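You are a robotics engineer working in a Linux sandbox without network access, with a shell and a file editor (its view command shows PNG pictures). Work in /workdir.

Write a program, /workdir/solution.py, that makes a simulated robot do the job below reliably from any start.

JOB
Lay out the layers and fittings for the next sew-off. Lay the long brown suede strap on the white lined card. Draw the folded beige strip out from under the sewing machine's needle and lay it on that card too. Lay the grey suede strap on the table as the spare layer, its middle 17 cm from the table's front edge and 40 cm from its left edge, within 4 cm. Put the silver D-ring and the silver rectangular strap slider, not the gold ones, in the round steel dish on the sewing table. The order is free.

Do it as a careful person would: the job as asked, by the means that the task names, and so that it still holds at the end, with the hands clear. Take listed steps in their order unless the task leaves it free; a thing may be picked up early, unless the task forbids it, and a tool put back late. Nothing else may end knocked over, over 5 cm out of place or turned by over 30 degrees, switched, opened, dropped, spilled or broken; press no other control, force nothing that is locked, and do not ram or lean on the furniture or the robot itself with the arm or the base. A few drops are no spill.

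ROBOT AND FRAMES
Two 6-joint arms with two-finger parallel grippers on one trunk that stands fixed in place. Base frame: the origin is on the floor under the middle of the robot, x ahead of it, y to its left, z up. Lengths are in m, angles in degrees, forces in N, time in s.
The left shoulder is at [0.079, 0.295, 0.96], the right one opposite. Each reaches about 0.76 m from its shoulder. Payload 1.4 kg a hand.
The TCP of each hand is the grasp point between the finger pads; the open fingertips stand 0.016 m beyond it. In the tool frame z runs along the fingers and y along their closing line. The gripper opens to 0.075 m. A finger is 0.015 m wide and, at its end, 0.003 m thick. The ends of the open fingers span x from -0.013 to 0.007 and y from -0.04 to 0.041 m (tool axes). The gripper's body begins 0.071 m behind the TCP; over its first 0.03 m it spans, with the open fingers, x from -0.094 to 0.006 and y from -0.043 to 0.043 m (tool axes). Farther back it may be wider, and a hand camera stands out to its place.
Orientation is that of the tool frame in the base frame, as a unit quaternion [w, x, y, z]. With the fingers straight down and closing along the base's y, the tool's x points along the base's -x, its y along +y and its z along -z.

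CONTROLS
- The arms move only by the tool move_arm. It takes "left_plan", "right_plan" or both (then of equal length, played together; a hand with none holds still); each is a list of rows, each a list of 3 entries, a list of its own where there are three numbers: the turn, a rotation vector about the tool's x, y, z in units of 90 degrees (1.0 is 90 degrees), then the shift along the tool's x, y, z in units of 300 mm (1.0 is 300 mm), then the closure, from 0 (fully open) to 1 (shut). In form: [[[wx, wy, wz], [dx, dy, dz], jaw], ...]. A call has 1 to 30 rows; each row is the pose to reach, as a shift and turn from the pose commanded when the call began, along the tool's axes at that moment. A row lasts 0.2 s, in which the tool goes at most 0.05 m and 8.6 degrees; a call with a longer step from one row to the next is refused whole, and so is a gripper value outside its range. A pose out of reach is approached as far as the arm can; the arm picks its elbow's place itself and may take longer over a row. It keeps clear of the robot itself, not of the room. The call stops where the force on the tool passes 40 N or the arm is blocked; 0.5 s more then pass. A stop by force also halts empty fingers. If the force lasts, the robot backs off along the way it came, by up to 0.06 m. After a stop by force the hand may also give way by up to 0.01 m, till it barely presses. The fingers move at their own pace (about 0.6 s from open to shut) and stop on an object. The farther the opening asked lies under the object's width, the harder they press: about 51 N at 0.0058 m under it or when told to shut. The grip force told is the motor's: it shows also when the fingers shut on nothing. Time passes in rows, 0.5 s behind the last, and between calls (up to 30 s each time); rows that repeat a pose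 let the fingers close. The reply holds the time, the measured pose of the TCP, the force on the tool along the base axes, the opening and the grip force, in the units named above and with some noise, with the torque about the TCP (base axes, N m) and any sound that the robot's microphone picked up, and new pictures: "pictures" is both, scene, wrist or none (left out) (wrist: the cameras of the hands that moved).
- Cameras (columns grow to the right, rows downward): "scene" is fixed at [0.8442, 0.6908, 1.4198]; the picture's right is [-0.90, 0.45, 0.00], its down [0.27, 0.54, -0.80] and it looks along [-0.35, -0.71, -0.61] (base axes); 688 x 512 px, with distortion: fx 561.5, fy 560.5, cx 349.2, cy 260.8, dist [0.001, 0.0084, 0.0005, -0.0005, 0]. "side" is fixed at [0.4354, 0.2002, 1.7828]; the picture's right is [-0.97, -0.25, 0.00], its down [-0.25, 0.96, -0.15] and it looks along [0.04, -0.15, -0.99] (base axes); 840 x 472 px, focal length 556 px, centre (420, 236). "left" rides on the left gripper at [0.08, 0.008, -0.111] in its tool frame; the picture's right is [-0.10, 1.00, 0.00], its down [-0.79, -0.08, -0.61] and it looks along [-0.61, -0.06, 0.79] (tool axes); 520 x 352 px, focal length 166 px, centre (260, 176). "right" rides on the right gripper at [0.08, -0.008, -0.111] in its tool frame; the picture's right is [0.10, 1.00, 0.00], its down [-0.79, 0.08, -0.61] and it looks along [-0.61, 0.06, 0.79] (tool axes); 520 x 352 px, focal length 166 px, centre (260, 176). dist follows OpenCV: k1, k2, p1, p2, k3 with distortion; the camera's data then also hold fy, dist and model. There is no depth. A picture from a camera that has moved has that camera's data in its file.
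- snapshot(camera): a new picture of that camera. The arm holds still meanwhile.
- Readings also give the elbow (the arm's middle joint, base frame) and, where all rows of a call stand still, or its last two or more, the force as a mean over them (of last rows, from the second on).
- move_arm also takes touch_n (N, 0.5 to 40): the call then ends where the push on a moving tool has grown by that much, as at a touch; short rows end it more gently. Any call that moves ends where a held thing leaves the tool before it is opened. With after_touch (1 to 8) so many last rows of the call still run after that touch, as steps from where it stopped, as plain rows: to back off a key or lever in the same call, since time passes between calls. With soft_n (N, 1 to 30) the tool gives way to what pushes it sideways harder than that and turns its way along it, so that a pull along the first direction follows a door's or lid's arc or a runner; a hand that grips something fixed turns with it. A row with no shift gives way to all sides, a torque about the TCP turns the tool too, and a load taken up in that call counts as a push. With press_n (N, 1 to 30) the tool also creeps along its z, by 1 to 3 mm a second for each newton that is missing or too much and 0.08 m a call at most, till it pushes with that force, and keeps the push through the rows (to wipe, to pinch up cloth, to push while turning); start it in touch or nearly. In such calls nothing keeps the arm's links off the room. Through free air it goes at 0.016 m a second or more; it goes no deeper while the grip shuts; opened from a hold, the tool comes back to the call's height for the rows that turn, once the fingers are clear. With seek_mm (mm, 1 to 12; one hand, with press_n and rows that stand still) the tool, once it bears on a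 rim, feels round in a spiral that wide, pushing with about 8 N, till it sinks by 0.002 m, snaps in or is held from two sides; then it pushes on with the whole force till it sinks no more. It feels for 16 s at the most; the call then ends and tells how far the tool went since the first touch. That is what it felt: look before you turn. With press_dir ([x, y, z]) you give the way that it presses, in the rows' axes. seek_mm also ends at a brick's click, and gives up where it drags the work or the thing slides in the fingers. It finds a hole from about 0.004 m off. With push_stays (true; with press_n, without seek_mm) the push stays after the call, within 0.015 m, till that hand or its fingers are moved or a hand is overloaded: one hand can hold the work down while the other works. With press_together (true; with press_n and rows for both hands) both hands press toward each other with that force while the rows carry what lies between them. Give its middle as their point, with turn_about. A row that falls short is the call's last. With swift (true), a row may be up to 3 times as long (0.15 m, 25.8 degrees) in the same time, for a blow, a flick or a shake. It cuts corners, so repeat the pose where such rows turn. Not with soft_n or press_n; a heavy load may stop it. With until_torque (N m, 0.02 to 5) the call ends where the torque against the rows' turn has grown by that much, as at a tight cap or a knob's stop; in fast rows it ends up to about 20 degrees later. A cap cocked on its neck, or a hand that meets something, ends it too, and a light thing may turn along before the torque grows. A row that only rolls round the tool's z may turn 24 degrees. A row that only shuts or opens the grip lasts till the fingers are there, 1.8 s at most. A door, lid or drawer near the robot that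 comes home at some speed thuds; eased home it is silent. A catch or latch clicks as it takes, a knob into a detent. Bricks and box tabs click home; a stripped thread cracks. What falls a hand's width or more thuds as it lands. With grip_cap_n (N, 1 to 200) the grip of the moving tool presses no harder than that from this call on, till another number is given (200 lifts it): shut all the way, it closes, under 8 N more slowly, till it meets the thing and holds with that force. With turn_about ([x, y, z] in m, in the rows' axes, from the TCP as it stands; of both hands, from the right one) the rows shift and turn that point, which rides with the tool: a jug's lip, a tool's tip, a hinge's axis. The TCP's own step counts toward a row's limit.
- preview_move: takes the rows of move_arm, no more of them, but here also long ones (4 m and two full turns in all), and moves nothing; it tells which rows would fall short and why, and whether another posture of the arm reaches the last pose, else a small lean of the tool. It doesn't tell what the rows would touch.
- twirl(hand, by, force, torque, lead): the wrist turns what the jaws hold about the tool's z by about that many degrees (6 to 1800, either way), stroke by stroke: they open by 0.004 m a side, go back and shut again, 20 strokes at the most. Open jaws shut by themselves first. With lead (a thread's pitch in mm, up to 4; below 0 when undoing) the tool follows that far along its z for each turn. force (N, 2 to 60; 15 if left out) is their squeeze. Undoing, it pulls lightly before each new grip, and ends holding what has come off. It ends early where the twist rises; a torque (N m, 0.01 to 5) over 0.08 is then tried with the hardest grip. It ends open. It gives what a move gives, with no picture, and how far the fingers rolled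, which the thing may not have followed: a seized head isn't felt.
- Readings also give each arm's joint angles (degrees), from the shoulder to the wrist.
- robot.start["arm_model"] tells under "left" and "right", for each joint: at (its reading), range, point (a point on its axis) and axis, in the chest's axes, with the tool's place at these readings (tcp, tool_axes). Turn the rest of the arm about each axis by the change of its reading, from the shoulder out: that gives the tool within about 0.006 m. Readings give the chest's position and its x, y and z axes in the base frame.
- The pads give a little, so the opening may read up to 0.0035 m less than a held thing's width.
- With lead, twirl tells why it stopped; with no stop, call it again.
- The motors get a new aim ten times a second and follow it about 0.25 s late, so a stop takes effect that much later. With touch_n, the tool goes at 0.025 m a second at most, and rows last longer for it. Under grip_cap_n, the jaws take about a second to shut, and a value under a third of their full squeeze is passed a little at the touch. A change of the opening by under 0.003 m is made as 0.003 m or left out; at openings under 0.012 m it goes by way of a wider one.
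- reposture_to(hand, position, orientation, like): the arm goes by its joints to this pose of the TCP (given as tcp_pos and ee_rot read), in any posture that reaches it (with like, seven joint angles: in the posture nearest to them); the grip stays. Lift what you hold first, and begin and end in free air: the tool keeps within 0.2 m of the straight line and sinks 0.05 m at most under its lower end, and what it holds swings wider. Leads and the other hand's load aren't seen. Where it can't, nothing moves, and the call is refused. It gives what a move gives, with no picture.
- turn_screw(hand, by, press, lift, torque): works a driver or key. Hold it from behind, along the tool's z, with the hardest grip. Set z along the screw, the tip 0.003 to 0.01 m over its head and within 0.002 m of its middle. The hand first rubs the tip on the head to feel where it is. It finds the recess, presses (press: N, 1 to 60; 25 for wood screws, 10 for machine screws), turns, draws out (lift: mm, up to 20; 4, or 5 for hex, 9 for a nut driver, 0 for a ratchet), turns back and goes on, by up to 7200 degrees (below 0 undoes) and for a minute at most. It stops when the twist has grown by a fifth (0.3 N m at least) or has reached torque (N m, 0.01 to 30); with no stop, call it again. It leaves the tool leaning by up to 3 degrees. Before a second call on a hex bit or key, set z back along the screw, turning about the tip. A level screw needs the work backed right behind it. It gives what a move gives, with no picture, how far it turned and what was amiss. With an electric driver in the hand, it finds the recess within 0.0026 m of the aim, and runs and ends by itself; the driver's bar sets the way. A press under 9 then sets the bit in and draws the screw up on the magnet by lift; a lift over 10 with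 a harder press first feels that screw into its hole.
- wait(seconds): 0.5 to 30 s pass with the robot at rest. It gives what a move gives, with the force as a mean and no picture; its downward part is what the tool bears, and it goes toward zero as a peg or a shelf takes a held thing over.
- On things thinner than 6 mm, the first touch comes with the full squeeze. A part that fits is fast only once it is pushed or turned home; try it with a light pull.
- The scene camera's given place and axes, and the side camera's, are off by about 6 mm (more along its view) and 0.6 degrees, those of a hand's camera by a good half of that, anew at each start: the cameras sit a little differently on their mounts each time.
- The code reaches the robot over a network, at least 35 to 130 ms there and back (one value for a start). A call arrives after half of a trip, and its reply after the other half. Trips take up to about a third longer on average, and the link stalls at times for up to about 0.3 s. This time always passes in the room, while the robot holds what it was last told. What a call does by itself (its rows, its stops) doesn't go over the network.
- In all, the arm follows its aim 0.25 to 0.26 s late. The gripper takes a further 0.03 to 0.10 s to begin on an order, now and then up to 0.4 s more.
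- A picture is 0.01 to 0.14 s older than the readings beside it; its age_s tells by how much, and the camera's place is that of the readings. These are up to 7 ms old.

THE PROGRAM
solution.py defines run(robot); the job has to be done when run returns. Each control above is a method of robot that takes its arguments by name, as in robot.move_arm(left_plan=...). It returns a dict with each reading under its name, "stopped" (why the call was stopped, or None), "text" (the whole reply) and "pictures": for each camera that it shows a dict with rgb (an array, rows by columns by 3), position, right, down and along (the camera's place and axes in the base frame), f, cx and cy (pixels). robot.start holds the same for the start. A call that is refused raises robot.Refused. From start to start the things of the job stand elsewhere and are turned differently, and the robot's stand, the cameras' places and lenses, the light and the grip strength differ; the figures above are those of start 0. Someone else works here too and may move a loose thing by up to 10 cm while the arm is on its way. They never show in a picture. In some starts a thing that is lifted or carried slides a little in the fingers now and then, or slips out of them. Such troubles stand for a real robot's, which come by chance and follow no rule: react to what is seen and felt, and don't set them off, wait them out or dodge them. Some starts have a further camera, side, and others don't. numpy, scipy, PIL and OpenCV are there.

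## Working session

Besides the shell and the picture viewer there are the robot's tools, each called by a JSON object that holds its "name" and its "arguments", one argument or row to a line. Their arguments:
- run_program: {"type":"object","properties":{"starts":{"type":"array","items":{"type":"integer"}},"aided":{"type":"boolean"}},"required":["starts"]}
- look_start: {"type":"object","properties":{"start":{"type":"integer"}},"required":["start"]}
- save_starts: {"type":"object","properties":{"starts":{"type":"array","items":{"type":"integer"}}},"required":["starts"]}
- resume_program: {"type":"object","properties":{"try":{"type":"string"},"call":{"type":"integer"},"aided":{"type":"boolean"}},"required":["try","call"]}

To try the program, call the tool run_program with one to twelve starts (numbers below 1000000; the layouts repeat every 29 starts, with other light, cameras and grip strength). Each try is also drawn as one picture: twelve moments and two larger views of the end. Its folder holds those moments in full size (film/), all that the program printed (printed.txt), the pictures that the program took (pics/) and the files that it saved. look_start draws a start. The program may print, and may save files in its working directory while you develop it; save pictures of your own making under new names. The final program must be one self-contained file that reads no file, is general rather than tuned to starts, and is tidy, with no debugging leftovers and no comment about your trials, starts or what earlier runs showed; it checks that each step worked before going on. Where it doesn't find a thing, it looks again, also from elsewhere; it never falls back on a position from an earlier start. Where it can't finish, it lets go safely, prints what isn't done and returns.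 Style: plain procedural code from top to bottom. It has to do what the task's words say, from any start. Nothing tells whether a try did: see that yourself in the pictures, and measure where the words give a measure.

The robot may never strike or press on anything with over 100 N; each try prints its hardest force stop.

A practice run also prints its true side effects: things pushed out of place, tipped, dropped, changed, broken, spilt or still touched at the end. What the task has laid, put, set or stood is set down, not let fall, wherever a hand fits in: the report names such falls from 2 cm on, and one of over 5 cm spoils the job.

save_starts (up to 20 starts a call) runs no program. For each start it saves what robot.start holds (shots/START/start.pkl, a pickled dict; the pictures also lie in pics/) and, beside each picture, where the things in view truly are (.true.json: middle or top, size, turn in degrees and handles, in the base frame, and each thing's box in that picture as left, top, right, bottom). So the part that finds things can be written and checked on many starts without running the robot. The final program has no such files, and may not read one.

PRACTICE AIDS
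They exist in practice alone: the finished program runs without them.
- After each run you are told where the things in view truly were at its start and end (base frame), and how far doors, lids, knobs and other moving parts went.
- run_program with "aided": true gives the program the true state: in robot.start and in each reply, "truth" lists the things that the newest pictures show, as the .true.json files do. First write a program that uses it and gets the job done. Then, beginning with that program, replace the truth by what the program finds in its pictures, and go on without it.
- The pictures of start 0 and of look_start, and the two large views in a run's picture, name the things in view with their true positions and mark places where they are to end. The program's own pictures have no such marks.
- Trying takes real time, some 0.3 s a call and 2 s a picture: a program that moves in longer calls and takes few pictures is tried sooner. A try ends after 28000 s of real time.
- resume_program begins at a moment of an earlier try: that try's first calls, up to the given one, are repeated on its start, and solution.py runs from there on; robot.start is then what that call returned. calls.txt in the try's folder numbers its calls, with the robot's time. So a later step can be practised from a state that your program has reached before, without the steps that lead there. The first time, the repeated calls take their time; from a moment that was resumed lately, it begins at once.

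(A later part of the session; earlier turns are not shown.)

```bash
cd /workdir/dev && wc -l p*.py && cat p6_job.py
```

```text
  192 p1_base.py
  330 p2_see.py
  140 p3_cal.py
  229 p4_move.py
  125 p5_plan.py
  386 p6_job.py
   18 perr.py
   11 pics.py
 1431 total
# ---------------------------------------------------------------- keeping track of the things

def find(world, picture, name, near=None):
    """The thing's place and score in this picture, or None if it doesn't show clearly."""
    if name in FITTINGS:
        found = find_fittings(world, picture, near).get(name)
    else:
        found = find_dish(world, picture, near) if name == DISH else find_sheet(world, picture, name, near)
    say("  find", picture["name"], name, found and (found["place"].round(3), round(found["score"], 2))) if near is not None else 0
    return found if found and found["score"] > LEAST_SCORE[name] else None


def update(world, picture, name, near=None):
    """Note where a thing shows near a spot or its last place; tells whether it showed."""
    near = world.get(name) if near is None else near
    found = picture and near is not None and find(world, picture, name, near)
    if found:
        world[name] = found["place"]
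    return bool(found)


def by_dish(world, name, spot):
    return name in FITTINGS and DISH in world and footprint_distance(world, DISH, spot) < 0.05


def shows_in_dish(world, picture, name):
    """Whether this picture shows the fitting in the dish; notes its place if so."""
    found = update(world, picture, DISH) and find_in_dish(world, picture, name)
    say("  in dish", name, found and (found["place"].round(3), round(found["score"], 2)))
    if found and found["score"] > LEAST_SCORE_IN_DISH:
        world[name] = found["place"]
        return True
    return False


def look_at(world, spot, distance, heading, tilt=0.0, hands=HANDS):
    """A picture of a spot by the hand that gets there best, or None if none does."""
    plans = {hand: plan_look(world, hand, spot, distance, world[TABLE][2] + heading * DEG, tilt * DEG) for hand in hands}
    hand = min(plans, key=lambda key: plans[key][0] + 0.7 * world["parked"][key])
    cost, tip, tool = plans[hand]
    if not np.isfinite(cost) or not attempt(travel, world, hand, tip, tool):
        return None
    set_gap(world, hand, FULL_GAP)
    return take_picture(world, hand)


def fixed_views(world):
    """Pictures of the fixed cameras, each taken when it is asked for, with the arms out of the way."""
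    park_both(world)
    for camera in world["camera errors"]:
        yield take_picture(world, camera)


def views_of(world, spot, small=False, tilt=0):
    """Pictures of a spot, each taken when it is asked for: by the fixed cameras if they will do, then from three sides."""
    if not small:
        yield from fixed_views(world)
    for heading in (0, 50, -50):
        picture = look_at(world, spot, 0.22 if small else 0.28, heading, tilt)
        if picture:
            yield picture


def sight(world, picture, name, near):
    """Whether a picture shows the thing near this spot, on the table or in the dish; notes its place if so."""
    return by_dish(world, name, near) and shows_in_dish(world, picture, name) or update(world, picture, name, near)


def search(world, name):
    """Look for a thing all along the table's front; forget it if it isn't there."""
    spots = to_base(world[TABLE], [(0.17, -along) for along in np.arange(0.1, 1.4, 0.17)])
    last = world.pop(name, world[TABLE])
    for count, spot in enumerate(sorted(spots, key=lambda spot: np.linalg.norm(spot - last[:2]))):
        picture = look_at(world, at_height(spot, TABLE_Z), 0.22 if name in FITTINGS else 0.28, (0, 50, -50)[count % 3])
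        if sight(world, picture, name, spot):
            return
    raise RuntimeError("the %s can't be found" % name)


def note_strip_end(world, pictures):
    """Note where these pictures show the strip's end on the machine; its first place also tells where the machine stands.

    A fixed camera may be dazzled or have the machine in its way, so each is also left out in turn.
    """
    finds = [find_strip_end(world, [picture for picture in pictures if picture["name"] != camera])
             for camera in (None, *world["camera errors"])]
    found = max(finds, key=lambda find: find["score"])
    say("strip end", found["place"], found["score"], to_local(world[TABLE], found["place"]))
    if found["score"] > LEAST_SCORE[MACHINE]:
        world["strip end"] = found["place"]
        world.setdefault(MACHINE, found["place"])


def look_for_strip_end(world):
    """Look at the machine from several sides, or for it along the table, till the strip's end shows."""
    spots = [world[MACHINE][:2]] if MACHINE in world else to_base(world[TABLE], [(0.35, -0.75), (0.35, -0.5), (0.35, -1.0)])
    for spot in spots:
        if "strip end" not in world:
            note_strip_end(world, list(views_of(world, at_height(spot, BED_Z), tilt=20)))


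def survey(world):
    """Find the table, look over its front half with both hands, calibrate, and find the things."""
    shots = world["reading"]["pictures"]
    for names in (["scene"], shots, shots):
        pictures = [develop(world, name, shots[name]) for name in names]
        world[TABLE] = find_table(world, pictures)
    note_best(world, DISH, [find(world, picture, DISH) for picture in pictures if picture["name"] not in HANDS], 0.05)
    for hand, inward in zip(HANDS, (-1, 1)):
        foot = to_local(world[TABLE], world["arms"][hand]["point"][0])
        for back, across, distance, heading, tilt in SURVEY:
            spot = at_height(to_base(world[TABLE], (back, foot[1] + inward * across)), TABLE_Z)
            pictures.append(look_at(world, spot, distance, heading * inward, tilt, [hand]))
    pictures = [picture for picture in (*pictures, *fixed_views(world)) if picture]
    calibrate(world, pictures)
    for name in (DISH, RING, SLIDER):
        note_best(world, name, [find(world, picture, name) for picture in pictures], 0.015)
    world["offcuts"] = find_offcuts(world, pictures)
    note_strip_end(world, pictures)
    say({name: world[name].round(3) for name in SIZE if name in world})


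def is_in_place(world, name):
    """Whether a thing, where it was last seen, lies as the job asks."""
    if name not in world or DESTINATION[name] not in world:
        return False
    local = to_local(world[DESTINATION[name]], world[name])
    if name == GREY:
        return np.linalg.norm(local - SPARE_SPOT) < 0.03
    return np.linalg.norm(local / (DISH_RADIUS - 0.015 if name in FITTINGS else (0.042, 0.034))) < 1


def inspect(world, names):
    """See where these things, which lay together when last seen, are now.

    Unless they show in their places, more views are taken, and the place in the midst of all is believed.
    """
    places = {name: [] for name in names if name in world}
    if not places:
        return
    for picture in views_of(world, at_height(world[list(places)[0]], TABLE_Z), names[0] in FITTINGS):
        for name, seen in places.items():
            if sight(world, picture, name, world[name]):
                seen.insert(0, world[name])
                world[name] = min(seen, key=lambda place: np.linalg.norm((seen - place)[:, :2], axis=1).sum())
        if all(name == CARD or seen and is_in_place(world, name) for name, seen in places.items()):
            return
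    for name, seen in places.items():
        if not seen and name != CARD:
            attempt(search, world, name)


# ---------------------------------------------------------------- moving the things

def grip(world, name, pinch, leeway=0.009, squeeze=FULL_SQUEEZE):
    """Come down round the thing, shut the fingers and check that they hold it.

    Suede that buckles downward lifts the soft arm, and then hangs that far below the fingertips.
    """
    hand = pinch["hand"]
    slide(world, hand, pinch["tip"] + 0.014 * UP, pinch["tool"], 0.012)
    height = np.clip(pose_of(world, hand)[0][2] - pinch["tip"][2], 0.007, 0.014)
    settle(world, hand, pinch["tip"] + height * UP, pinch["tool"], 0.004)
    height = touch_down(world, hand, pinch["tip"], pinch["tool"], leeway)
    if height > 0.01:
        raise RuntimeError("the fingers met something beside the %s" % name)
    set_gap(world, hand, 0, squeeze)
    say("gap", gap_of(world, hand), world["reading"][hand + "_finger_force"], (pose_of(world, hand)[0] - pinch["tip"]).round(4))
    if not holds(world, hand) or squeeze == FOLD_SQUEEZE and gap_of(world, hand) < 0.003:
        raise RuntimeError("the fingers missed the %s" % name)
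    ahead = np.append(pinch["tool"][[1, 0], 1] * [1, -1], 0) @ pinch["tool"]
    radius = 0.006 if name in FITTINGS else 0.015
    spread = np.linspace(-1, 1, 7) * (SIZE[name][0] / 2 - radius) - pinch["offset"]
    world["load"] = [np.append(TIP + along * ahead + radius * UP @ pinch["tool"], radius) for along in spread]
    world["pinch"] = dict(pinch, hang=max(pose_of(world, hand)[0][2] - pinch["tip"][2] - height, 0))


def holds(world, hand):
    return world["jaw"][hand] == 1 and gap_of(world, hand) > 0.0003


def pick_up(world, name):
    """Bring a hand over the thing and look, till it lies where the pinch is planned; pinch and lift it."""
    for _ in range(5):
        pinch, planned = plan_pinch(world, name), world[name]
        hand = pinch["hand"]
        travel(world, hand, pinch["tip"] + 0.055 * UP, pinch["tool"], within=0.008)
        set_gap(world, hand, FULL_GAP)
        picture = take_picture(world, hand)
        for other in FITTINGS:
            if other != name and other in world and footprint_distance(world, other, planned) < 0.08 and not is_in_place(world, other):
                update(world, picture, other)
        if not update(world, picture, name):
            inspect(world, [name])
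        if name not in world or is_in_place(world, name):
            return
        if np.linalg.norm(world[name][:2] - planned[:2]) < 0.015:
            pinch = plan_pinch(world, name, [hand])
            travel(world, hand, pinch["tip"] + 0.04 * UP, pinch["tool"], 0.04)
            set_gap(world, hand, pinch["gap"])
            grip(world, name, pinch)
            return slide(world, hand, pinch["tip"] + 0.028 * UP, pinch["tool"])
    raise RuntimeError("the %s doesn't stay put" % name)


def draw_out(world):
    """Slide the strip by its fold out from under the needle, and let go of it there, on the machine's bed."""
    pinch, end = plan_pinch(world, STRIP, step=DRAW), world["strip end"]
    hand, tip, tool = pinch["hand"], pinch["tip"], pinch["tool"]
    travel(world, hand, tip + path_of(world, DRAW)[1], tool, 0.08, 0.006)
    set_gap(world, hand, pinch["gap"])
    del world["strip end"]
    grip(world, STRIP, pinch, squeeze=FOLD_SQUEEZE)
    tip = pose_of(world, hand)[0]
    world["bed level"] = tip[2]
    drawn = to_local(world[MACHINE], end)[0] * np.append(axes_of(world[MACHINE])[0], 0)
    for shift in path_of(world, DRAW):
        slide(world, hand, tip - drawn + shift, tool, 0.008)
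        DEV.get("tell", lambda w: 0)(world)
    settle(world, hand, tip - drawn + shift, tool, 0.003)
    if not holds(world, hand):
        raise RuntimeError("the %s slipped out of the fingers" % STRIP)
    say("drawn", gap_of(world, hand), (pose_of(world, hand)[0] - tip).round(4))
    world["strip end"], world["load"] = end + np.append((pose_of(world, hand)[0] - tip)[:2], 0), []
    set_gap(world, hand, pinch["gap"])
    DEV.get("tell", lambda w: 0)(world)
    ease_up(world, hand, tool, 0.01)


def lift_off(world):
    """Pinch the drawn strip on its flat part and lift it off the machine's bed."""
    pinch = plan_pinch(world, STRIP, [hand for hand in HANDS if not world["parked"][hand]] or HANDS, LIFT)
    hand, tip, tool = pinch["hand"], pinch["tip"], pinch["tool"]
    travel(world, hand, tip + path_of(world, LIFT)[0], tool, 0.08)
    set_gap(world, hand, pinch["gap"])
    del world["strip end"]
    DEV.get("tell", lambda w: 0)(world)
    grip(world, STRIP, pinch, leeway=0)
    world["pinch"]["hang"] = max(pose_of(world, hand)[0][2] - world["bed level"], 0)
    for shift in path_of(world, LIFT):
        DEV.get("tell", lambda w: 0)(world)
        slide(world, hand, tip + shift, tool, 0.01)


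def check_destination(world, name, cameras):
    """Look whether the dish or the card is still where it was, with these cameras till one shows it."""
    if name != GREY:
        any(update(world, take_picture(world, camera), DESTINATION[name]) for camera in cameras)


def hover(world, name, lay):
    """Carry the held thing, low, to just above where it is to be laid."""
    height = 0.045 if name in FITTINGS else 0.03 + world["pinch"]["hang"]
    travel(world, world["pinch"]["hand"], lay["tip"] + height * UP, lay["tool"], min(height, 0.04), 0.008)


def carry(world, name):
    """Carry the held thing to its goal, or to a free spot if this hand can't get there; gives the way to lay it."""
    pinch, fixed = world["pinch"], list(world["camera errors"])[::-1]
    check_destination(world, name, fixed)
    if name == BROWN:  # it comes in from the side, past the strip's curled end
        lay = plan_lay(world, pinch["hand"], goal_of(world, name, 0.03), pinch)
        if np.isfinite(lay["cost"]):
            hover(world, name, lay)
    for _ in range(4):
        goal = goal_of(world, name)
        lay = plan_lay(world, pinch["hand"], goal, pinch)
        say("lay cost %.1f tilt %d heading %d" % (lay["cost"], lay["tilt"] / DEG, lay["heading"] / DEG))
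        if not np.isfinite(lay["cost"]):
            break
        hover(world, name, lay)
        check_destination(world, name, [pinch["hand"]] + fixed)
        if np.linalg.norm(goal_of(world, name)["place"][:2] - goal["place"][:2]) < 0.006:
            return lay
    return carry_aside(world, name)


def carry_aside(world, name):
    lay = plan_stopover(world, world["pinch"]["hand"], name, world["pinch"])
    hover(world, name, lay)
    return lay


def set_down(world, name, lay):
    """Lower the held thing till it rests, and let go with the fingertips just clear, so that they drag nothing along."""
    hand, hang = world["pinch"]["hand"], world["pinch"]["hang"]
    touch_down(world, hand, lay["tip"] + hang * UP, lay["tool"], 0.005)
    ease_up(world, hand, lay["tool"], 0.003 if name in FITTINGS else max(0.003, 0.007 - hang) + 0.03 * abs(lay["tool"][2, 1]))
    if not holds(world, hand):
        raise RuntimeError("the %s slipped out of the fingers" % name)
    say("release", gap_of(world, hand), (pose_of(world, hand)[0] - lay["tip"]).round(4))
    set_gap(world, hand, gap_of(world, hand) + 0.014 if name in FITTINGS else 0.046)
    note_dropped(world, name)
    back_off(world, hand, 0.07)


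def note_dropped(world, name):
    """The held thing has left the hand; note where to look for it, unless that is on the machine."""
    tip, tool = pose_of(world, world["pinch"]["hand"])
    heading = np.arctan2(-tool[0, 1], tool[1, 1])
    middle = to_base(np.append(tip[:2], heading), (-world["pinch"]["offset"], 0))
    if name != STRIP or name in world or to_local(world[MACHINE], middle)[0] < -0.04:
        world[name] = np.append(middle, heading)
    world["load"] = []


def transfer(world, name):
    """Move one thing to its goal, unless it turns out to lie there."""
    if DESTINATION[name] not in world:
        search(world, DESTINATION[name])
    if name == STRIP and name not in world:
        look_for_strip_end(world)
    if name == STRIP and "strip end" in world:
        if to_local(world[MACHINE], world["strip end"])[0] > -0.05:
            draw_out(world)
        lift_off(world)
    else:
        if name not in world:
            search(world, name)
        if not is_in_place(world, name):
            pick_up(world, name)
    if world["load"]:
        set_down(world, name, carry(world, name))


def put_aside(world, name):
    set_down(world, name, carry_aside(world, name))


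def recover(world, name):
    """After a mishap, put down what is still held, or note where it fell, and draw the hand clear."""
    hand = world["pinch"]["hand"] if world["load"] else None
    wait(world, 1.5)
    if hand and holds(world, hand):
        attempt(put_aside, world, name)
    if world["load"] and holds(world, hand):
        tip, tool = pose_of(world, hand)
        attempt(set_down, world, name, {"tip": at_height(tip, TABLE_Z), "tool": tool})
    if world["load"]:
        note_dropped(world, name)
    for hand in HANDS:
        if not world["parked"][hand]:
            attempt(set_gap, world, hand, max(gap_of(world, hand), 0.03 if name in FITTINGS else 0.055))
            attempt(back_off, world, hand, 0.06)


def attempt(action, world, *arguments):
    """Do a step; tells whether it went without a mishap."""
    try:
        action(world, *arguments)
    except (RuntimeError, world["robot"].Refused) as mishap:
        print("Mishap: %s." % mishap)
        return False
    return True


def lay_out(world):
    """Move each thing till it is seen in its place; then look all over once more, and mend what isn't right."""
    tries = dict.fromkeys(DESTINATION, 0)
    for _ in range(3):
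        for name in DESTINATION:
            while not is_in_place(world, name) and tries[name] < 6:
                tries[name] += 1
                say("=====", name)
                if not attempt(transfer, world, name):
                    recover(world, name)
                inspect(world, [name, CARD] if DESTINATION[name] == CARD else [name])
        say("===== final")
        for names in ([STRIP, BROWN, CARD], [GREY], FITTINGS):
            inspect(world, names)
        if all(is_in_place(world, name) for name in DESTINATION):
            return


def run(robot):
    start = robot.start
    world = {"robot": robot, "reading": start, "arms": {hand: read_arm(start, hand) for hand in HANDS},
             "camera errors": {name: np.zeros(6) for name in start["pictures"] if name not in HANDS},
             "jaw": dict.fromkeys(HANDS, 0.0), "parked": dict.fromkeys(HANDS, False), "load": [], "bed level": BED_Z + 0.005}
    world["command"] = {hand: joints_of(world, hand) for hand in HANDS}
    DEV["world"] = world
    if attempt(survey, world):
        attempt(lay_out, world)
    park_both(world)
    missing = [name for name in DESTINATION if not is_in_place(world, name)]
    print("Not done: %s." % ", ".join(missing) if missing else "All is laid out.")
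```

```bash
cd /workdir/dev && cat p1_base.py p4_move.py
```

```text
"""Lay out the suede layers and the silver fittings on the sewing table.

The hand cameras first survey the table, which also shows how far each hand truly is from its
readings. Each thing is then looked at from close by, pinched, carried low, set down and checked.
Lengths are in m and angles in radians; a "place" is (x, y, yaw) in the base frame.
"""
import cv2
import numpy as np
from scipy.spatial import KDTree
from scipy.spatial.transform import Rotation, Slerp

DEG = np.pi / 180
UP = np.array([0.0, 0.0, 1.0])
HANDS = ("left", "right")

# The table and the things on it. Table axes start at its front left corner, x going back, y left.
TABLE_Z = 0.76
TABLE_SIZE = (0.85, 1.52)
SPARE_SPOT = (0.17, -0.40)
BED_Z = TABLE_Z + 0.061
DISH_RADIUS, DISH_HEIGHT, DISH_FLOOR = 0.075, 0.042, 0.014
CARD, BROWN, GREY, STRIP = "card", "brown strap", "grey strap", "beige strip"
RING, SLIDER, DISH, TABLE = "D-ring", "strap slider", "dish", "table"
FITTINGS = (RING, SLIDER)
DESTINATION = {RING: DISH, SLIDER: DISH, STRIP: CARD, BROWN: CARD, GREY: TABLE}
COVERS = {CARD: (BROWN, STRIP), BROWN: (STRIP,), STRIP: (BROWN,)}
SIZE = {CARD: (0.127, 0.076), BROWN: (0.150, 0.045), GREY: (0.150, 0.045), STRIP: (0.126, 0.038),
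        RING: (0.031, 0.025), SLIDER: (0.036, 0.031), DISH: (0.150, 0.150)}
TOP = {CARD: 0.001, BROWN: 0.002, GREY: 0.002, STRIP: 0.014, RING: 0.002, SLIDER: 0.002, DISH: DISH_HEIGHT, TABLE: 0}

# The sewing machine's bed, head, tension dial and pillar, as boxes (low and high corner) in the axes of
# the strip's near end: x runs along the strip to the needle, z is the height above the floor.
MACHINE = "machine"
MACHINE_BOXES = np.array([[[-0.027, -0.295, 0.76], [0.17, 0.085, BED_Z]], [[0.036, -0.295, 0.875], [0.13, 0.04, 1.15]],
                          [[0.012, -0.055, 0.908], [0.05, -0.021, 0.944]], [[0.002, -0.36, 0.76], [0.13, -0.075, 1.1]]])

# The strip is taken in two steps. Held by its fold, it is slid along the bed till it is clear of the needle;
# then it is pinched on its flat part and lifted off. Each step has the distances from the strip's end that
# will do, the best tilt of the hand, and the hand's path (how far toward the table's front, how far up).
DRAW = {"depths": np.arange(0, 0.015, 0.002), "tilt": 62 * DEG, "path": ((0.035, 0.016), (0.095, 0.016), (0.070, 0.004))}
LIFT = {"depths": (0.026, 0.030, 0.034), "tilt": 44 * DEG, "path": ((0.02, 0.025), (0.085, 0.031))}

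# Brightness, blueness and redness, as logarithms of the ratio to the table top's.
COLOUR = {CARD: (0.10, 0.30, -0.07), BROWN: (-0.78, -0.41, 0.33), GREY: (-0.28, 0.11, -0.02),
          TABLE: (0.7, -0.15, 0.02)}
COLOUR_WEIGHT = np.array([0.6, 2.5, 4.0], np.float32)
SHADOW_PROOF = np.array([[0.35, -0.37, 0], [0, 2.5, 0], [0, 0, 4.0]], np.float32)

LEAST_SCORE = {CARD: 0.3, BROWN: 0.4, GREY: 0.35, STRIP: 0.35, RING: 0.6, SLIDER: 0.6, DISH: 0.55, MACHINE: 0.35}
LEAST_SCORE_IN_DISH = 0.42

# Each hand's survey: a spot's distance from the front edge and from the arm's foot toward the other arm,
# the camera's distance from it, and the hand's heading toward the other arm and its tilt, in degrees.
SURVEY = [(0.10, -0.15, 0.34, -20, 0), (0.12, 0.0, 0.23, 50, 0), (0.10, 0.14, 0.22, -45, 0), (0.12, 0.30, 0.32, 20, 0),
          (0.30, 0.22, 0.36, 10, 20)]

# The shelf that carries the arms (middle, half size), and the hand in tool axes.
SHELF = np.array([[0.028, 0.0, 0.83], [0.128, 0.43, 0.032]])
CAMERA = np.array([0.08, 0.0, -0.111])
TIP_CORNERS = np.array([[0.0055, -0.0395, 0.016], [0.0055, 0.0395, 0.016]])
TIP = np.array([0.0, 0.0, 0.016])
WRIST = np.array([-0.044, 0.0, -0.183])
FULL_GAP = 0.075
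FULL_SQUEEZE, FOLD_SQUEEZE = 200, 6  # in N; the strip's fold is held without crushing it, or it may catch on a finger
TILTS = np.arange(-25, 46, 5) * DEG
PARKED = np.radians([-35, 8, 88, 78, 90, 0])
STEADY_BEND = 35 * DEG  # with a straighter elbow the arm sways and misjudges forces
JOINTS = [0, 1, 3, 4, 5, 6]
FINGER_BALLS = np.array([[-0.003, 0.003, 0.008, 0.009], [-0.007, 0.008, -0.012, 0.015], [-0.015, 0.012, -0.035, 0.021],
                         [-0.005, 0.02, -0.057, 0.018], [-0.042, 0.02, -0.058, 0.02], [-0.08, 0.02, -0.058, 0.018]])
HAND_BALLS = np.array([[-0.015, 0.022, -0.083, 0.026], [-0.073, 0.022, -0.083, 0.026], [-0.044, 0.005, -0.125, 0.034],
                       [0.03, 0.005, -0.125, 0.022], [0.092, 0.008, -0.122, 0.026]])


# ---------------------------------------------------------------- geometry

def turn(vector):
    return Rotation.from_rotvec(vector).as_matrix()


def turn_vector(matrix):
    return Rotation.from_matrix(matrix).as_rotvec()


def wrap(angle, period=2 * np.pi):
    return (angle + period / 2) % period - period / 2


def axes_of(place):
    return np.array([[np.cos(place[2]), np.sin(place[2])], [-np.sin(place[2]), np.cos(place[2])]])


def to_local(place, xy):
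    return (np.asarray(xy)[..., :2] - place[:2]) @ axes_of(place).T


def to_base(place, xy):
    return np.asarray(xy) @ axes_of(place) + place[:2]


def at_height(xy, z):
    xy = np.asarray(xy)[..., :2]
    return np.concatenate([xy, np.broadcast_to(z, xy.shape[:-1])[..., None]], -1)


def box_distance(local, half):
    """Signed distance of points from a box that is centred on the origin."""
    over = np.abs(local) - half
    return np.linalg.norm(np.maximum(over, 0), axis=-1) + np.minimum(over.max(-1), 0)


def inside_table(table, xy):
    """How far points lie inside the table's outline."""
    half = np.array(TABLE_SIZE) / 2
    return -box_distance(to_local(table, xy) - half * [1, -1], half)


def footprint_distance(world, name, xy):
    """Signed distance of points from a thing's outline."""
    local = to_local(world[name], xy)
    return np.linalg.norm(local, axis=-1) - DISH_RADIUS if name == DISH else box_distance(local, np.array(SIZE[name]) / 2)


# ---------------------------------------------------------------- the arms' kinematics

def read_arm(start, hand):
    """The arm's model in the base frame, with its errors still unknown."""
    model, chest = start["arm_model"][hand], np.array(start["chest position"])
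    axes = np.array(model["axis"])[JOINTS]
    return {"at": np.radians(model["at"])[JOINTS], "range": np.radians(model["range"])[JOINTS],
            "point": np.array(model["point"])[JOINTS] + chest,
            "axis": axes / np.linalg.norm(axes, axis=1, keepdims=True),
            "tcp": model["tcp"] + chest, "tool": turn(turn_vector(np.transpose(model["tool_axes"]))),
            "joint error": np.zeros(6), "shift": np.zeros(3), "mount error": np.zeros(3)}


def forward(arm, joints, true=True):
    """TCP, tool axes, joint places and joint axes at rows of joint readings: truly, or as read."""
    change = np.atleast_2d(joints) - arm["at"] + true * arm["joint error"]
    rotation = np.tile(np.eye(3), (len(change), 1, 1))
    shift = np.tile(true * arm["shift"], (len(change), 1))
    points, axes = [], []
    for j in range(6):
        points.append(rotation @ arm["point"][j] + shift)
        axes.append(rotation @ arm["axis"][j])
        rotation = rotation @ turn(change[:, j, None] * arm["axis"][j])
        shift = points[-1] - rotation @ arm["point"][j]
    return rotation @ arm["tcp"] + shift, rotation @ arm["tool"], np.stack(points, 1), np.stack(axes, 1)


def inverse(arm, tips, tools, joints=None, bend=0.0):
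    """Joint readings that truly bring the fingertips to these poses, and whether each is reached.

    Where a joint comes to its end, or the elbow to this least bend, the hand's direction gives way before its place does.
    """
    tools = np.reshape(tools, (-1, 3, 3))
    if joints is None:
        wrists = tips + tools @ WRIST - arm["point"][0]
        joints = np.tile(np.radians([0, 40, 75, 45, 90, 0]), (len(tools), 1))
        joints[:, 0] = np.arctan2(wrists[:, 1], wrists[:, 0]) * arm["axis"][0, 2]
    low, high = arm["range"].T + np.radians([[3, 3, 16, 4, 8, 4], [-3, -3, -12, -4, -8, -4]])
    low[2] = max(low[2], bend)
    for _ in range(25):
        tcp, tool, points, axes = forward(arm, joints)
        reached = tcp + tool @ TIP
        miss = np.c_[tips - reached, 0.05 * turn_vector(tools @ tool.transpose(0, 2, 1))]
        jacobian = np.concatenate([np.cross(axes, reached[:, None] - points), 0.05 * axes], 2)
        for _ in range(2):
            step = np.linalg.solve(jacobian @ jacobian.transpose(0, 2, 1) + 1e-4 * np.eye(6), jacobian @ miss[..., None])[..., 0]
            jacobian[(joints <= low) & (step < 0) | (joints >= high) & (step > 0)] = 0
        joints = np.clip(joints + step / np.maximum(1, 2 * np.abs(step).max(1, keepdims=True)), low, high)
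    return joints, np.linalg.norm(miss, axis=1) < 0.0004


def hand_axes(heading, tilt, lean=0.0):
    """Tool axes: fingers down and closing across the heading, then tilted ahead and leant sideways."""
    angles = np.stack(np.broadcast_arrays(heading, lean, -np.asarray(tilt)), -1)
    return Rotation.from_euler("ZXY", angles).as_matrix() @ np.diag([-1.0, 1.0, -1.0])


def body_spheres(arm, joints, gap=FULL_GAP, load=()):
    """Centres and radii of balls that cover the load, hand, forearm and upper arm at rows of joint readings."""
    tcp, tool, points, axes = forward(arm, joints)
    half = np.vstack([FINGER_BALLS + [0, gap / 2, 0, 0], HAND_BALLS])
    balls = np.vstack([*load, half, half * [1, -1, 1, 1]])
    hand = tcp[:, None] + balls[:, :3] @ tool.transpose(0, 2, 1)
    wrist = points[:, 4, None] + axes[:, 4, None] * arm["axis"][0, 2] * np.array([[0.03], [-0.02]])
    share = np.linspace(0, 1, 6)[:, None]
    links = [points[:, j, None] * share + points[:, j + 1, None] * (1 - share) for j in (2, 1)]
    return np.concatenate([hand, wrist, *links], 1), np.concatenate([balls[:, 3], [0.04] * 2, [0.045] * 12])


# ---------------------------------------------------------------- planning poses and paths

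def room_around(world, centres, radii):
    """The least distance of each pose's balls from the table, the shelf, the dish and the machine."""
    eased = centres + 0.015 * UP * (radii < 0.016)[:, None]
    distances = [np.maximum(eased[..., 2] - TABLE_Z, -inside_table(world[TABLE], centres)),
                 box_distance(centres - SHELF[0], SHELF[1])]
    if DISH in world:
        radius = np.linalg.norm(centres[..., :2] - world[DISH][:2], axis=-1)
        distances.append(np.hypot(radius - DISH_RADIUS + 0.002, np.maximum(centres[..., 2] - TABLE_Z - DISH_HEIGHT, 0)))
    if MACHINE in world:
        local = at_height(to_local(world[MACHINE], centres), 0)
        for (low, high), heights in zip(MACHINE_BOXES, (eased, centres, centres, centres)):
            distances.append(box_distance(local + heights * UP - (low + high) / 2, (high - low) / 2))
    else:
        distances.append(np.maximum(0.3 - to_local(world[TABLE], centres)[..., 0], centres[..., 2] - 1.15))
    return (np.min(distances, 0) - radii).min(-1)


def pose_costs(world, hand, tips, tools, gap=FULL_GAP, margin=0.013):
    """How awkward each pose is: near the joints' limits or near something; infinite if it can't be taken."""
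    arm = world["arms"][hand]
    joints, reached = inverse(arm, tips, tools)
    centres, radii = body_spheres(arm, joints, gap)
    own = np.linalg.norm(centres[:, :-14, None] - centres[:, None, -6:], axis=-1) - radii[:-14, None] - radii[-6:]
    room = np.minimum(room_around(world, centres, radii), own.min((1, 2)))
    slack = np.minimum(joints - arm["range"][:, 0], arm["range"][:, 1] - joints) - np.radians([0, 0, 15, 0, 10, 0])
    costs = np.maximum(1 - slack / np.radians([15, 15, 22, 15, 15, 15]), 0).sum(1)
    costs += 100 * np.maximum(margin - room, 0) + 200 * np.maximum(0.003 - room, 0)
    return np.where(reached & (room > -0.001), costs, np.inf)


def grid_of(*values):
    return [axis.ravel() for axis in np.meshgrid(*values, indexing="ij")]


def plan_look(world, hand, spot, distance, heading, tilt):
    """Cost and pose for seeing a spot ahead of the fingertips, as near to this heading and tilt as can be."""
    swings, tilts = grid_of(np.arange(-120, 121, 15) * DEG, np.arange(-20, 51, 10) * DEG)
    tools = hand_axes(heading + swings, tilts)
    tips = spot - tools @ (CAMERA + distance * np.array([-0.29, 0, 0.957]) - TIP)
    costs = pose_costs(world, hand, tips, tools, margin=0.035) + np.abs(swings) + 2 * np.abs(tilts - tilt)
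    best = costs.argmin()
    return costs[best], tips[best], tools[best]


def plan_path(world, hand, goal, height):
    """Rows of joints on the way to the goal: straight and at this height, but bent up and back round what is in the way."""
    arm, start, share = world["arms"][hand], joints_of(world, hand), np.linspace(0, 1, 41)[:, None]
    joints = start + share * (goal - start)
    tcps, tools = forward(arm, joints)[:2]
    swept, foot = tcps + tools @ TIP, arm["point"][0, :2]
    tips = swept[0] + share * (swept[-1] - swept[0])
    radius = np.linalg.norm(tips[:, :2] - foot, axis=1, keepdims=True)
    tips[:, :2] = foot + (tips[:, :2] - foot) * np.maximum(1, min(radius[0, 0], radius[-1, 0], 0.33) / radius)
    tips[:, 2] = np.maximum(tips[:, 2], TABLE_Z + height)
    centres, radii = body_spheres(arm, joints, gap_of(world, hand), world["load"])
    margin = np.minimum(0.016, np.min(room_around(world, centres[[0, -1]], radii) - 0.001 + 0.1 * np.c_[share, 1 - share], 1))
    amounts, detours = np.arange(0, 0.2, 0.005), []
    for way in (UP, np.append(-axes_of(world[TABLE])[0], 0.7)):
        clear = room_around(world, centres + (tips - swept)[:, None] + amounts[:, None, None, None] * way, radii) > margin
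        needed = (amounts[clear.argmax(0)] - np.maximum(np.linalg.norm(tips[:, None] - tips, axis=-1) - 0.015, 0)).max(1)
        if clear.any(0).all():
            detours.append(needed[:, None] * way)
    if not detours:
        raise RuntimeError("there is no clear path for the %s hand" % hand)
    detour = min(detours, key=lambda shifts: np.abs(shifts * [2, 2, 1]).max())
    say("  detour", detour[np.abs(detour).sum(1).argmax()].round(3)) if np.abs(detour).max() > 0.04 else 0
    return np.vstack([start, inverse(arm, tips + detour, tools, joints, min(start[2], goal[2], STEADY_BEND))[0], goal])


# ---------------------------------------------------------------- moving

def tip_pose(arm, joints):
    """Where the fingertips truly are at these joint readings, and the tool's axes."""
    (tcp,), (tool,) = forward(arm, joints)[:2]
    return tcp + tool @ TIP, tool


def pose_of(world, hand):
    return tip_pose(world["arms"][hand], joints_of(world, hand))


def send(world, hand, rows, **options):
    """Play rows on one hand; tells whether it got through all of them. If not, its command becomes the pose it has."""
    robot = world["robot"]
    reading = world["reading"] = robot.move_arm(**{hand + "_plan": rows}, **options)
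    if not reading["stopped"] and "out of reach" not in reading["text"]:
        return True
    say("SHORT", [line for line in reading["text"].split("\n") if "out of reach" in line])
    world["command"][hand] = joints_of(world, hand)
    if reading["stopped"]:
        raise RuntimeError("the %s hand was stopped (%s)" % (hand, reading["stopped"]))
    world["reading"] = robot.reposture_to(hand=hand, position=reading[hand + "_tcp_pos"], orientation=reading[hand + "_ee_rot"],
                                          like=reading[hand + "_joint angles"])
    return False


def follow(world, hand, path, step):
    """Lead the arm's command through rows of joint readings, easing in and out; tells whether it got through.

    A row goes one step at most, and less where the elbow is nearly straight.
    """
    path = np.vstack([world["command"][hand], path])
    tcps, tools = forward(world["arms"][hand], path, False)[:2]
    turns = np.linalg.norm(turn_vector(tools[1:] @ tools[:-1].transpose(0, 2, 1)), axis=1)
    bends = np.abs(np.diff(np.log(np.maximum(path[:, 2] / DEG - 10, 5))))
    lengths = np.max([np.linalg.norm(np.diff(tcps, axis=0), axis=1) / step, turns / min(8 * DEG, 6 * step), bends / 0.12], 0)
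    progress = np.append(0, np.cumsum(lengths + 1e-6))
    stops = np.linspace(0, progress[-1], int(np.ceil(progress[-1] / 19)) + 1)
    for first, last in zip(stops, stops[1:]):
        phases = np.linspace(0, np.pi, int(np.ceil((last - first) * np.pi / 2)) + 1)
        marks = np.minimum(first + (last - first) * (1 - np.cos(phases)) / 2, last)
        places = np.transpose([np.interp(marks, progress, column) for column in tcps.T])
        axes = Slerp(progress, Rotation.from_matrix(tools))(marks).as_matrix()
        spins, shifts = turn_vector(axes[0].T @ axes[1:]) / (90 * DEG), (places[1:] - places[0]) @ axes[0] / 0.3
        if not send(world, hand, [[spin, shift, world["jaw"][hand]] for spin, shift in zip(spins.tolist(), shifts.tolist())]):
            return False
    world["command"][hand] = path[-1]
    return True


def joints_for(world, hand, tip, tool):
    (joints,), _ = inverse(world["arms"][hand], tip, tool)
    if np.linalg.norm(tip_pose(world["arms"][hand], joints)[0] - tip) > 0.01:
        raise RuntimeError("the %s hand can't reach its pose" % hand)
    return joints


def slide(world, hand, tip, tool, step=0.015):
    """Command a straight move to a pose, which ends any pressing."""
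    follow(world, hand, joints_for(world, hand, tip, tool), step)


def nudge(world, hand, tip, tool):
    """Add to the command what the soft joints fall short of a pose by, as far as their ranges allow."""
    arm, command = world["arms"][hand], world["command"][hand]
    (now, axes), (aim, aim_axes) = pose_of(world, hand), tip_pose(arm, command)
    follow(world, hand, inverse(arm, aim + tip - now, tool @ axes.T @ aim_axes, command[None])[0], 0.015)


def settle(world, hand, tip, tool, within):
    for _ in range(4):
        now, axes = pose_of(world, hand)
        if np.linalg.norm(tip - now) < within and np.linalg.norm(turn_vector(tool @ axes.T)) < 8 * within:
            return
        nudge(world, hand, tip, tool)
    if np.linalg.norm(tip - pose_of(world, hand)[0]) > within + 0.01:
        raise RuntimeError("the %s hand doesn't get to its pose" % hand)


def go_to(world, hand, joints, height, step):
    if not any(follow(world, hand, plan_path(world, hand, joints, height), step) for _ in range(3)):
        raise RuntimeError("the %s arm doesn't get through" % hand)


def travel(world, hand, tip, tool, height=0.06, within=0.02):
    """Go to a pose by a clear path, with the other arm out of the way."""
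    other, joints = HANDS[hand == "left"], joints_for(world, hand, tip, tool)
    if not world["parked"][other]:
        park(world, other)
    world["parked"][hand] = False
    go_to(world, hand, joints, height, 0.025 if world["load"] else 0.045)
    settle(world, hand, *tip_pose(world["arms"][hand], joints), within)


def park(world, hand):
    """Fold the arm away to its own side, well above the table."""
    go_to(world, hand, PARKED, 0.06, 0.048)
    world["parked"][hand] = True


def park_both(world):
    for hand in HANDS:
        if not world["parked"][hand]:
            attempt(park, world, hand)


def set_gap(world, hand, gap, squeeze=FULL_SQUEEZE):
    """Open or shut the fingers."""
    jaw = float(np.clip(1 - gap / FULL_GAP, 0, 1))
    if jaw != world["jaw"][hand]:
        world["jaw"][hand] = jaw
        send(world, hand, [[[0, 0, 0], [0, 0, 0], jaw]] * 2, grip_cap_n=squeeze)


def gap_of(world, hand):
    return world["reading"][hand + "_finger_gap"]


def touch_down(world, hand, tip, tool, leeway):
    """Sink to a pose in small steps till the hand stops following, at most so far below the pose."""
    stalls, lag, height = 0, 0, pose_of(world, hand)[0][2] - tip[2]
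    while height > -leeway and lag < 0.035 and (height > 0.008 or stalls < (1 if height < 0.002 else 2)):
        nudge(world, hand, tip + (height - 0.005) * UP, tool)
        before, height = height, pose_of(world, hand)[0][2] - tip[2]
        stalls, lag = stalls + 1 if before - height < 0.0012 else 0, lag + 0.005 - (before - height)
    say("touch", (pose_of(world, hand)[0] - tip).round(4), stalls, round(lag, 3))
    return height


def ease_up(world, hand, tool, rise):
    """Stop pressing, and make sure that the hand has risen this little."""
    tip = pose_of(world, hand)[0] + rise * UP
    slide(world, hand, tip, tool)
    for _ in range(4):
        if pose_of(world, hand)[0][2] < tip[2] - 0.002:
            nudge(world, hand, tip, tool)


def back_off(world, hand, distance):
    """Draw the hand back along its fingers, or straight up where the arm can't do that."""
    tip, tool = pose_of(world, hand)
    for away in (tip - distance * tool[:, 2], tip + distance * UP, tip + distance / 3 * UP):
        if np.isfinite(pose_costs(world, hand, away[None], tool[None], gap_of(world, hand))[0]):
            return slide(world, hand, away, tool)


def wait(world, seconds):
    world["reading"] = world["robot"].wait(seconds=seconds)


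def take_picture(world, camera):
    """A new picture; a hand is first given time to stop swinging."""
    if camera in HANDS:
        wait(world, 1.0)
    return develop(world, camera, world["robot"].snapshot(camera=camera)["pictures"][camera])
```

```bash
cd /workdir/dev && cat p5_plan.py; cat calls.py; cat score.py; cat devwrap.py
```

```text
# ---------------------------------------------------------------- choosing how to pinch and where to lay

def things_besides(world, name):
    return [other for other in SIZE if other != name and other in world]


def free_room(world, name, middles, yaw):
    """How far a thing would lie from other things and from the table's edge, with its middle at each spot."""
    grid = np.stack(np.meshgrid(np.linspace(-0.5, 0.5, 9), [-0.5, 0, 0.5]), -1).reshape(-1, 1, 2)
    points = middles + to_base(np.array([0, 0, yaw]), grid * SIZE[name])
    distances = [footprint_distance(world, other, points) for other in things_besides(world, name)]
    return np.min([inside_table(world[TABLE], points), *distances], (0, 1))


def goal_of(world, name, aside=0.0):
    """Where a thing is to lie: its place, the height there, and how much its direction matters.

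    The strip and the brown strap lie side by side along the card, or further apart by the given distance.
    """
    table = world[TABLE]
    if name in FITTINGS:
        place = np.append(world[DISH][:2] + (0.022 if name == RING else -0.022) * axes_of(table)[1], 0)
        return {"place": place, "z": TABLE_Z + DISH_FLOOR, "aligned": 0}
    if name == GREY:
        shifts = np.transpose(grid_of(*[np.arange(-3, 4) * 0.006] * 2))
        middles = to_base(table, SPARE_SPOT + shifts)
        merits = np.minimum(free_room(world, GREY, middles, table[2]), 0.012) - 0.5 * np.linalg.norm(shifts, axis=1)
        return {"place": np.append(middles[merits.argmax()], table[2]), "z": TABLE_Z, "aligned": 1}
    other = to_local(world[CARD], world.get(STRIP if name == BROWN else BROWN, table))[1]
    across = -np.copysign(np.clip(0.040 - abs(other), 0.017, 0.021) + aside, other)
    return {"place": np.append(to_base(world[CARD], (0, across)), world[CARD][2]), "z": TABLE_Z + TOP[CARD], "aligned": 4}


def choice(choices, costs):
    return {key: values[costs.argmin()] for key, values in dict(choices, cost=costs).items()}


def swings_to(world, hand, tools):
    return np.linalg.norm(turn_vector(tools @ pose_of(world, hand)[1].T), axis=1)


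def pinch_choices(world, hand, name):
    """Ways to pinch a thing that lies on the table: a fitting by its sides, a layer across its width."""
    place, fitting = world[name], name in FITTINGS
    if fitting:
        turns, skews, offsets, tilts = grid_of(np.arange(4) * 90 * DEG, np.arange(-30, 31, 15) * DEG, [0.0], TILTS)
    else:
        turns, skews, offsets, tilts = grid_of([0, np.pi], np.arange(-15, 16, 15) * DEG, np.arange(-2, 3) * 0.02, TILTS)
    tools = hand_axes(place[2] + turns + skews, tilts)
    tips = at_height(to_base(place, np.c_[offsets, 0 * offsets]), TABLE_Z)
    widths = np.abs(np.c_[np.sin(turns + skews), np.cos(turns + skews)]) @ (SIZE[name] if fitting else (0.015, SIZE[name][1]))
    gaps = np.minimum(widths + 0.022, FULL_GAP)
    costs = pose_costs(world, hand, tips, tools, gaps.mean()) + 2.5 * np.abs(skews) + 20 * np.abs(offsets) + 2 * (tilts - 5 * DEG) ** 2
    costs += 0.05 * swings_to(world, hand, tools)
    swept = tips[:, :2] + (np.linspace(-0.5, 0.5, 9)[:, None] * (gaps + 0.006))[..., None] * tools[:, :2, 1]
    costs += 100 * np.maximum(0.008 - inside_table(world[TABLE], swept).min(0), 0)
    for other in things_besides(world, name):
        if other != DISH:
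            costs += np.clip(0.016 - footprint_distance(world, other, swept).min(0), 0, 0.02) * (60 if other == CARD else 150)
    return {"cost": costs, "tip": tips, "tool": tools, "tilt": tilts, "gap": gaps, "offset": offsets * np.cos(turns)}


def path_of(world, step):
    """The hand's shifts from where it pinches the strip in this step."""
    return [np.append(-drawn * axes_of(world[MACHINE])[0], lifted) for drawn, lifted in step["path"]]


def bed_choices(world, hand, step):
    """Ways to pinch the strip on the machine's bed, with the hand tilted so far that it clears the machine's head."""
    skews, tilts, depths = grid_of(np.arange(-40, 41, 5) * DEG, step["tilt"] + np.arange(-10, 17, 2) * DEG, step["depths"])
    tips = at_height(to_base(world["strip end"], np.c_[depths, 0 * depths]), world["bed level"] - 0.008 * (step is LIFT))
    tools = hand_axes(world[MACHINE][2] + skews, tilts)
    shallow = depths.max() - depths + SIZE[STRIP][1] / 2 * np.abs(np.sin(skews))
    costs = 1.5 * np.abs(skews) + (100 * shallow) ** 2 + 2 * np.abs(tilts - step["tilt"])
    costs += pose_costs(world, hand, tips, tools, 0.062)
    costs += 0.3 * sum(pose_costs(world, hand, tips + shift, tools, 0.04) for shift in path_of(world, step))
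    return {"cost": costs, "tip": tips, "tool": tools, "tilt": tilts, "gap": 0.062 + 0 * tilts, "offset": depths - SIZE[STRIP][0] / 2}


def lay_choices(world, hand, goal, offset):
    """Ways to lay a thing that is held so far ahead of its middle."""
    turns, tilts, leans = grid_of(np.arange(0, 360, 10) * DEG, TILTS, np.array([-12, 0, 12]) * DEG)
    headings = goal["place"][2] + turns
    tools = hand_axes(headings, tilts, leans)
    tips = at_height(goal["place"][:2] + offset * np.c_[np.cos(headings), np.sin(headings)], goal["z"])
    costs = pose_costs(world, hand, tips, tools, 0.03) + 4 * np.abs(leans) + goal["aligned"] * np.abs(np.sin(turns))
    return {"cost": costs, "tip": tips, "tool": tools, "tilt": tilts, "heading": headings}


def plan_lay(world, hand, goal, pinch):
    """The best way to lay what this pinch holds, keeping it as level as it lay."""
    lays = lay_choices(world, hand, goal, pinch["offset"])
    return choice(lays, lays["cost"] + 3 * np.abs(lays["tilt"] - pinch["tilt"]) + 0.1 * swings_to(world, hand, lays["tool"]))


def plan_pinch(world, name, hands=HANDS, step=None):
    """The best hand and pinch, on the table or for a step on the machine's bed.

    One that can't go on to the thing's goal is taken only for want of another.
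    """
    plans = []
    for hand in hands:
        pinches = bed_choices(world, hand, step) if step else pinch_choices(world, hand, name)
        lays = lay_choices(world, hand, goal_of(world, name), -0.02 if step else 0.0)
        tipped = (step is not DRAW) * np.abs(lays["tilt"] - pinches["tilt"][:, None])
        plans.append(dict(choice(pinches, pinches["cost"] + np.minimum((lays["cost"] + 3 * tipped).min(1), 8)), hand=hand))
    pinch = min(plans, key=lambda plan: plan["cost"] + 0.2 * world["parked"][plan["hand"]])
    say("pinch", name, pinch["hand"], "cost %.1f tilt %d offset %.3f" % (pinch["cost"], pinch["tilt"] / DEG, pinch["offset"]))
    if not np.isfinite(pinch["cost"]):
        raise RuntimeError("no hand can get at the %s" % name)
    return pinch


def plan_stopover(world, hand, name, pinch):
    """A way to lay a held thing on a free spot of the table, as near to both arms as can be."""
    middles = to_base(world[TABLE], np.transpose(grid_of(np.arange(0.06, 0.21, 0.02), np.arange(-1.3, -0.1, 0.03))))
    middles = middles[free_room(world, name, middles, world[TABLE][2]) > 0.025]
    far = np.max([np.linalg.norm(middles - arm["point"][0, :2], axis=1) for arm in world["arms"].values()], 0)
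    for middle in middles[far.argsort()[::3]]:
        lay = plan_lay(world, hand, {"place": np.append(middle, world[TABLE][2]), "z": TABLE_Z, "aligned": 4}, pinch)
        if lay["cost"] < 3:
            return lay
    raise RuntimeError("there is no free spot for the %s" % name)


from t_see import *
run=glob.glob('/workdir/runs/'+sys.argv[1]+'*')[0]; L=pickle.load(open(run+'/log.pkl','rb'))
np.set_printoptions(suppress=True,linewidth=200)
prev=L[0][2]; W=None
for i,(n,k,r,snap) in enumerate(L):
    if snap: W=snap
    if n=='move_arm':
        h='left' if 'left_plan' in k else 'right'; rows=k[h+'_plan']
        if int(sys.argv[2])<=i<=int(sys.argv[3]):
            _,R=read_pose({'reading':prev},h); d=R@np.array(rows[-1][1])*300
            W['reading']=r; tip,tool=pose_of(W,h)
            print(i,h[0],len(rows),'cmd',d.round(1),'got',((np.array(r[h+'_tcp_pos'])-prev[h+'_tcp_pos'])*1000).round(1),'tip',(tip*1000).round(1),'F',r[h+'_force'],'gap',r[h+'_finger_gap'],r[h+'_finger_force'],{a:b for a,b in k.items() if 'plan' not in a},(r['stopped'] or '')[:70])
        prev=r
# score.py NNN : truth over time in aided runs
from t_see import *
import re
def state(tr,old):
    o=dict(old)
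    for t in tr:
        n={'job card':CARD,'D-ring':RING,'strap slider':SLIDER,'fittings dish':DISH,'folded suede strip':STRIP}.get(t['name'])
        if t['name']=='suede strap':
            n=min((BROWN,GREY),key=lambda k:0) if False else None
            n=t.get('id') or None
        if n in (CARD,RING,SLIDER,DISH): o[n]=np.array([*t['centre'][:2],t.get('yaw',0)*DEG])
        elif n==STRIP: o[n]=np.array(t['centre'])
    return o
for run in sorted(glob.glob('/workdir/runs/'+sys.argv[1]+'*')):
    L=pickle.load(open(run+'/log.pkl','rb')); T=open(run+'/say.txt').read()
    marks=[(int(a),b) for a,b in re.findall(r'(\d+) ===== (.*)',T)]+[(len(L),'end')]
    S={}; out=[]; c0=None; straps=[]
    for i,l in enumerate(L):
        tr=l[2].get('truth') or []
        S=state(tr,S)
        st=[t for t in tr if t['name']=='suede strap']
        if len(st)==2: straps=st
        if c0 is None and CARD in S: c0=S[CARD]
        for a,b in marks:
            if a==i+1 and b in ('brown strap','grey strap','end') and STRIP in S:
                br=min(straps,key=lambda t:np.linalg.norm(np.array(t['centre'][:2])-S[CARD][:2]))
                f=lambda p:'%d,%d'%tuple((to_local(S[CARD],p)*1000).round())
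                out.append('%s: strip %s%s card %d/%d°'%(b[:3],f(S[STRIP]),'' if b=='brown strap' else ' brown '+f(br['centre']),np.linalg.norm((S[CARD]-c0)[:2])*1000,wrap(S[CARD][2]-c0[2])/DEG))
    print(run[14:],' | '.join(out))


# ======== development only
import pickle, time, traceback
DEV = {"log": [], "t0": time.time()}
np.set_printoptions(suppress=True, linewidth=200, precision=4)
def say(*a):
    print(len(DEV["log"]), *a, file=open("say.txt", "a"))
class _Spy:
    def __init__(self, robot):
        self._r = robot; self.start = robot.start; self.Refused = robot.Refused
        DEV["log"].append(("start", {}, robot.start, None))
    def __getattr__(self, name):
        def call(**k):
            r = getattr(self._r, name)(**k)
            w = DEV.get("world", {})
            snap = pickle.loads(pickle.dumps({a: b for a, b in w.items() if a not in ("robot", "reading", "pictures")})) if name == "snapshot" or r.get("stopped") else None
            DEV["log"].append((name, k, r, snap))
            if r.get("stopped") and "as much as was asked" not in r["stopped"]: say("STOP", r["stopped"][:200])
            return r
        return call
_run = run
_print = print
def print(*a, **k):
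    _print(*a, **k)
    if "file" not in k: say("PRINT", *a)
def run(robot):
    try:
        _run(_Spy(robot))
    except Exception:
        say(traceback.format_exc()); _print(traceback.format_exc()[-400:])
    finally:
        say("cpu", round(time.process_time()), "real", round(time.time() - DEV["t0"]))
        pickle.dump(DEV["log"], open("log.pkl", "wb"))
```

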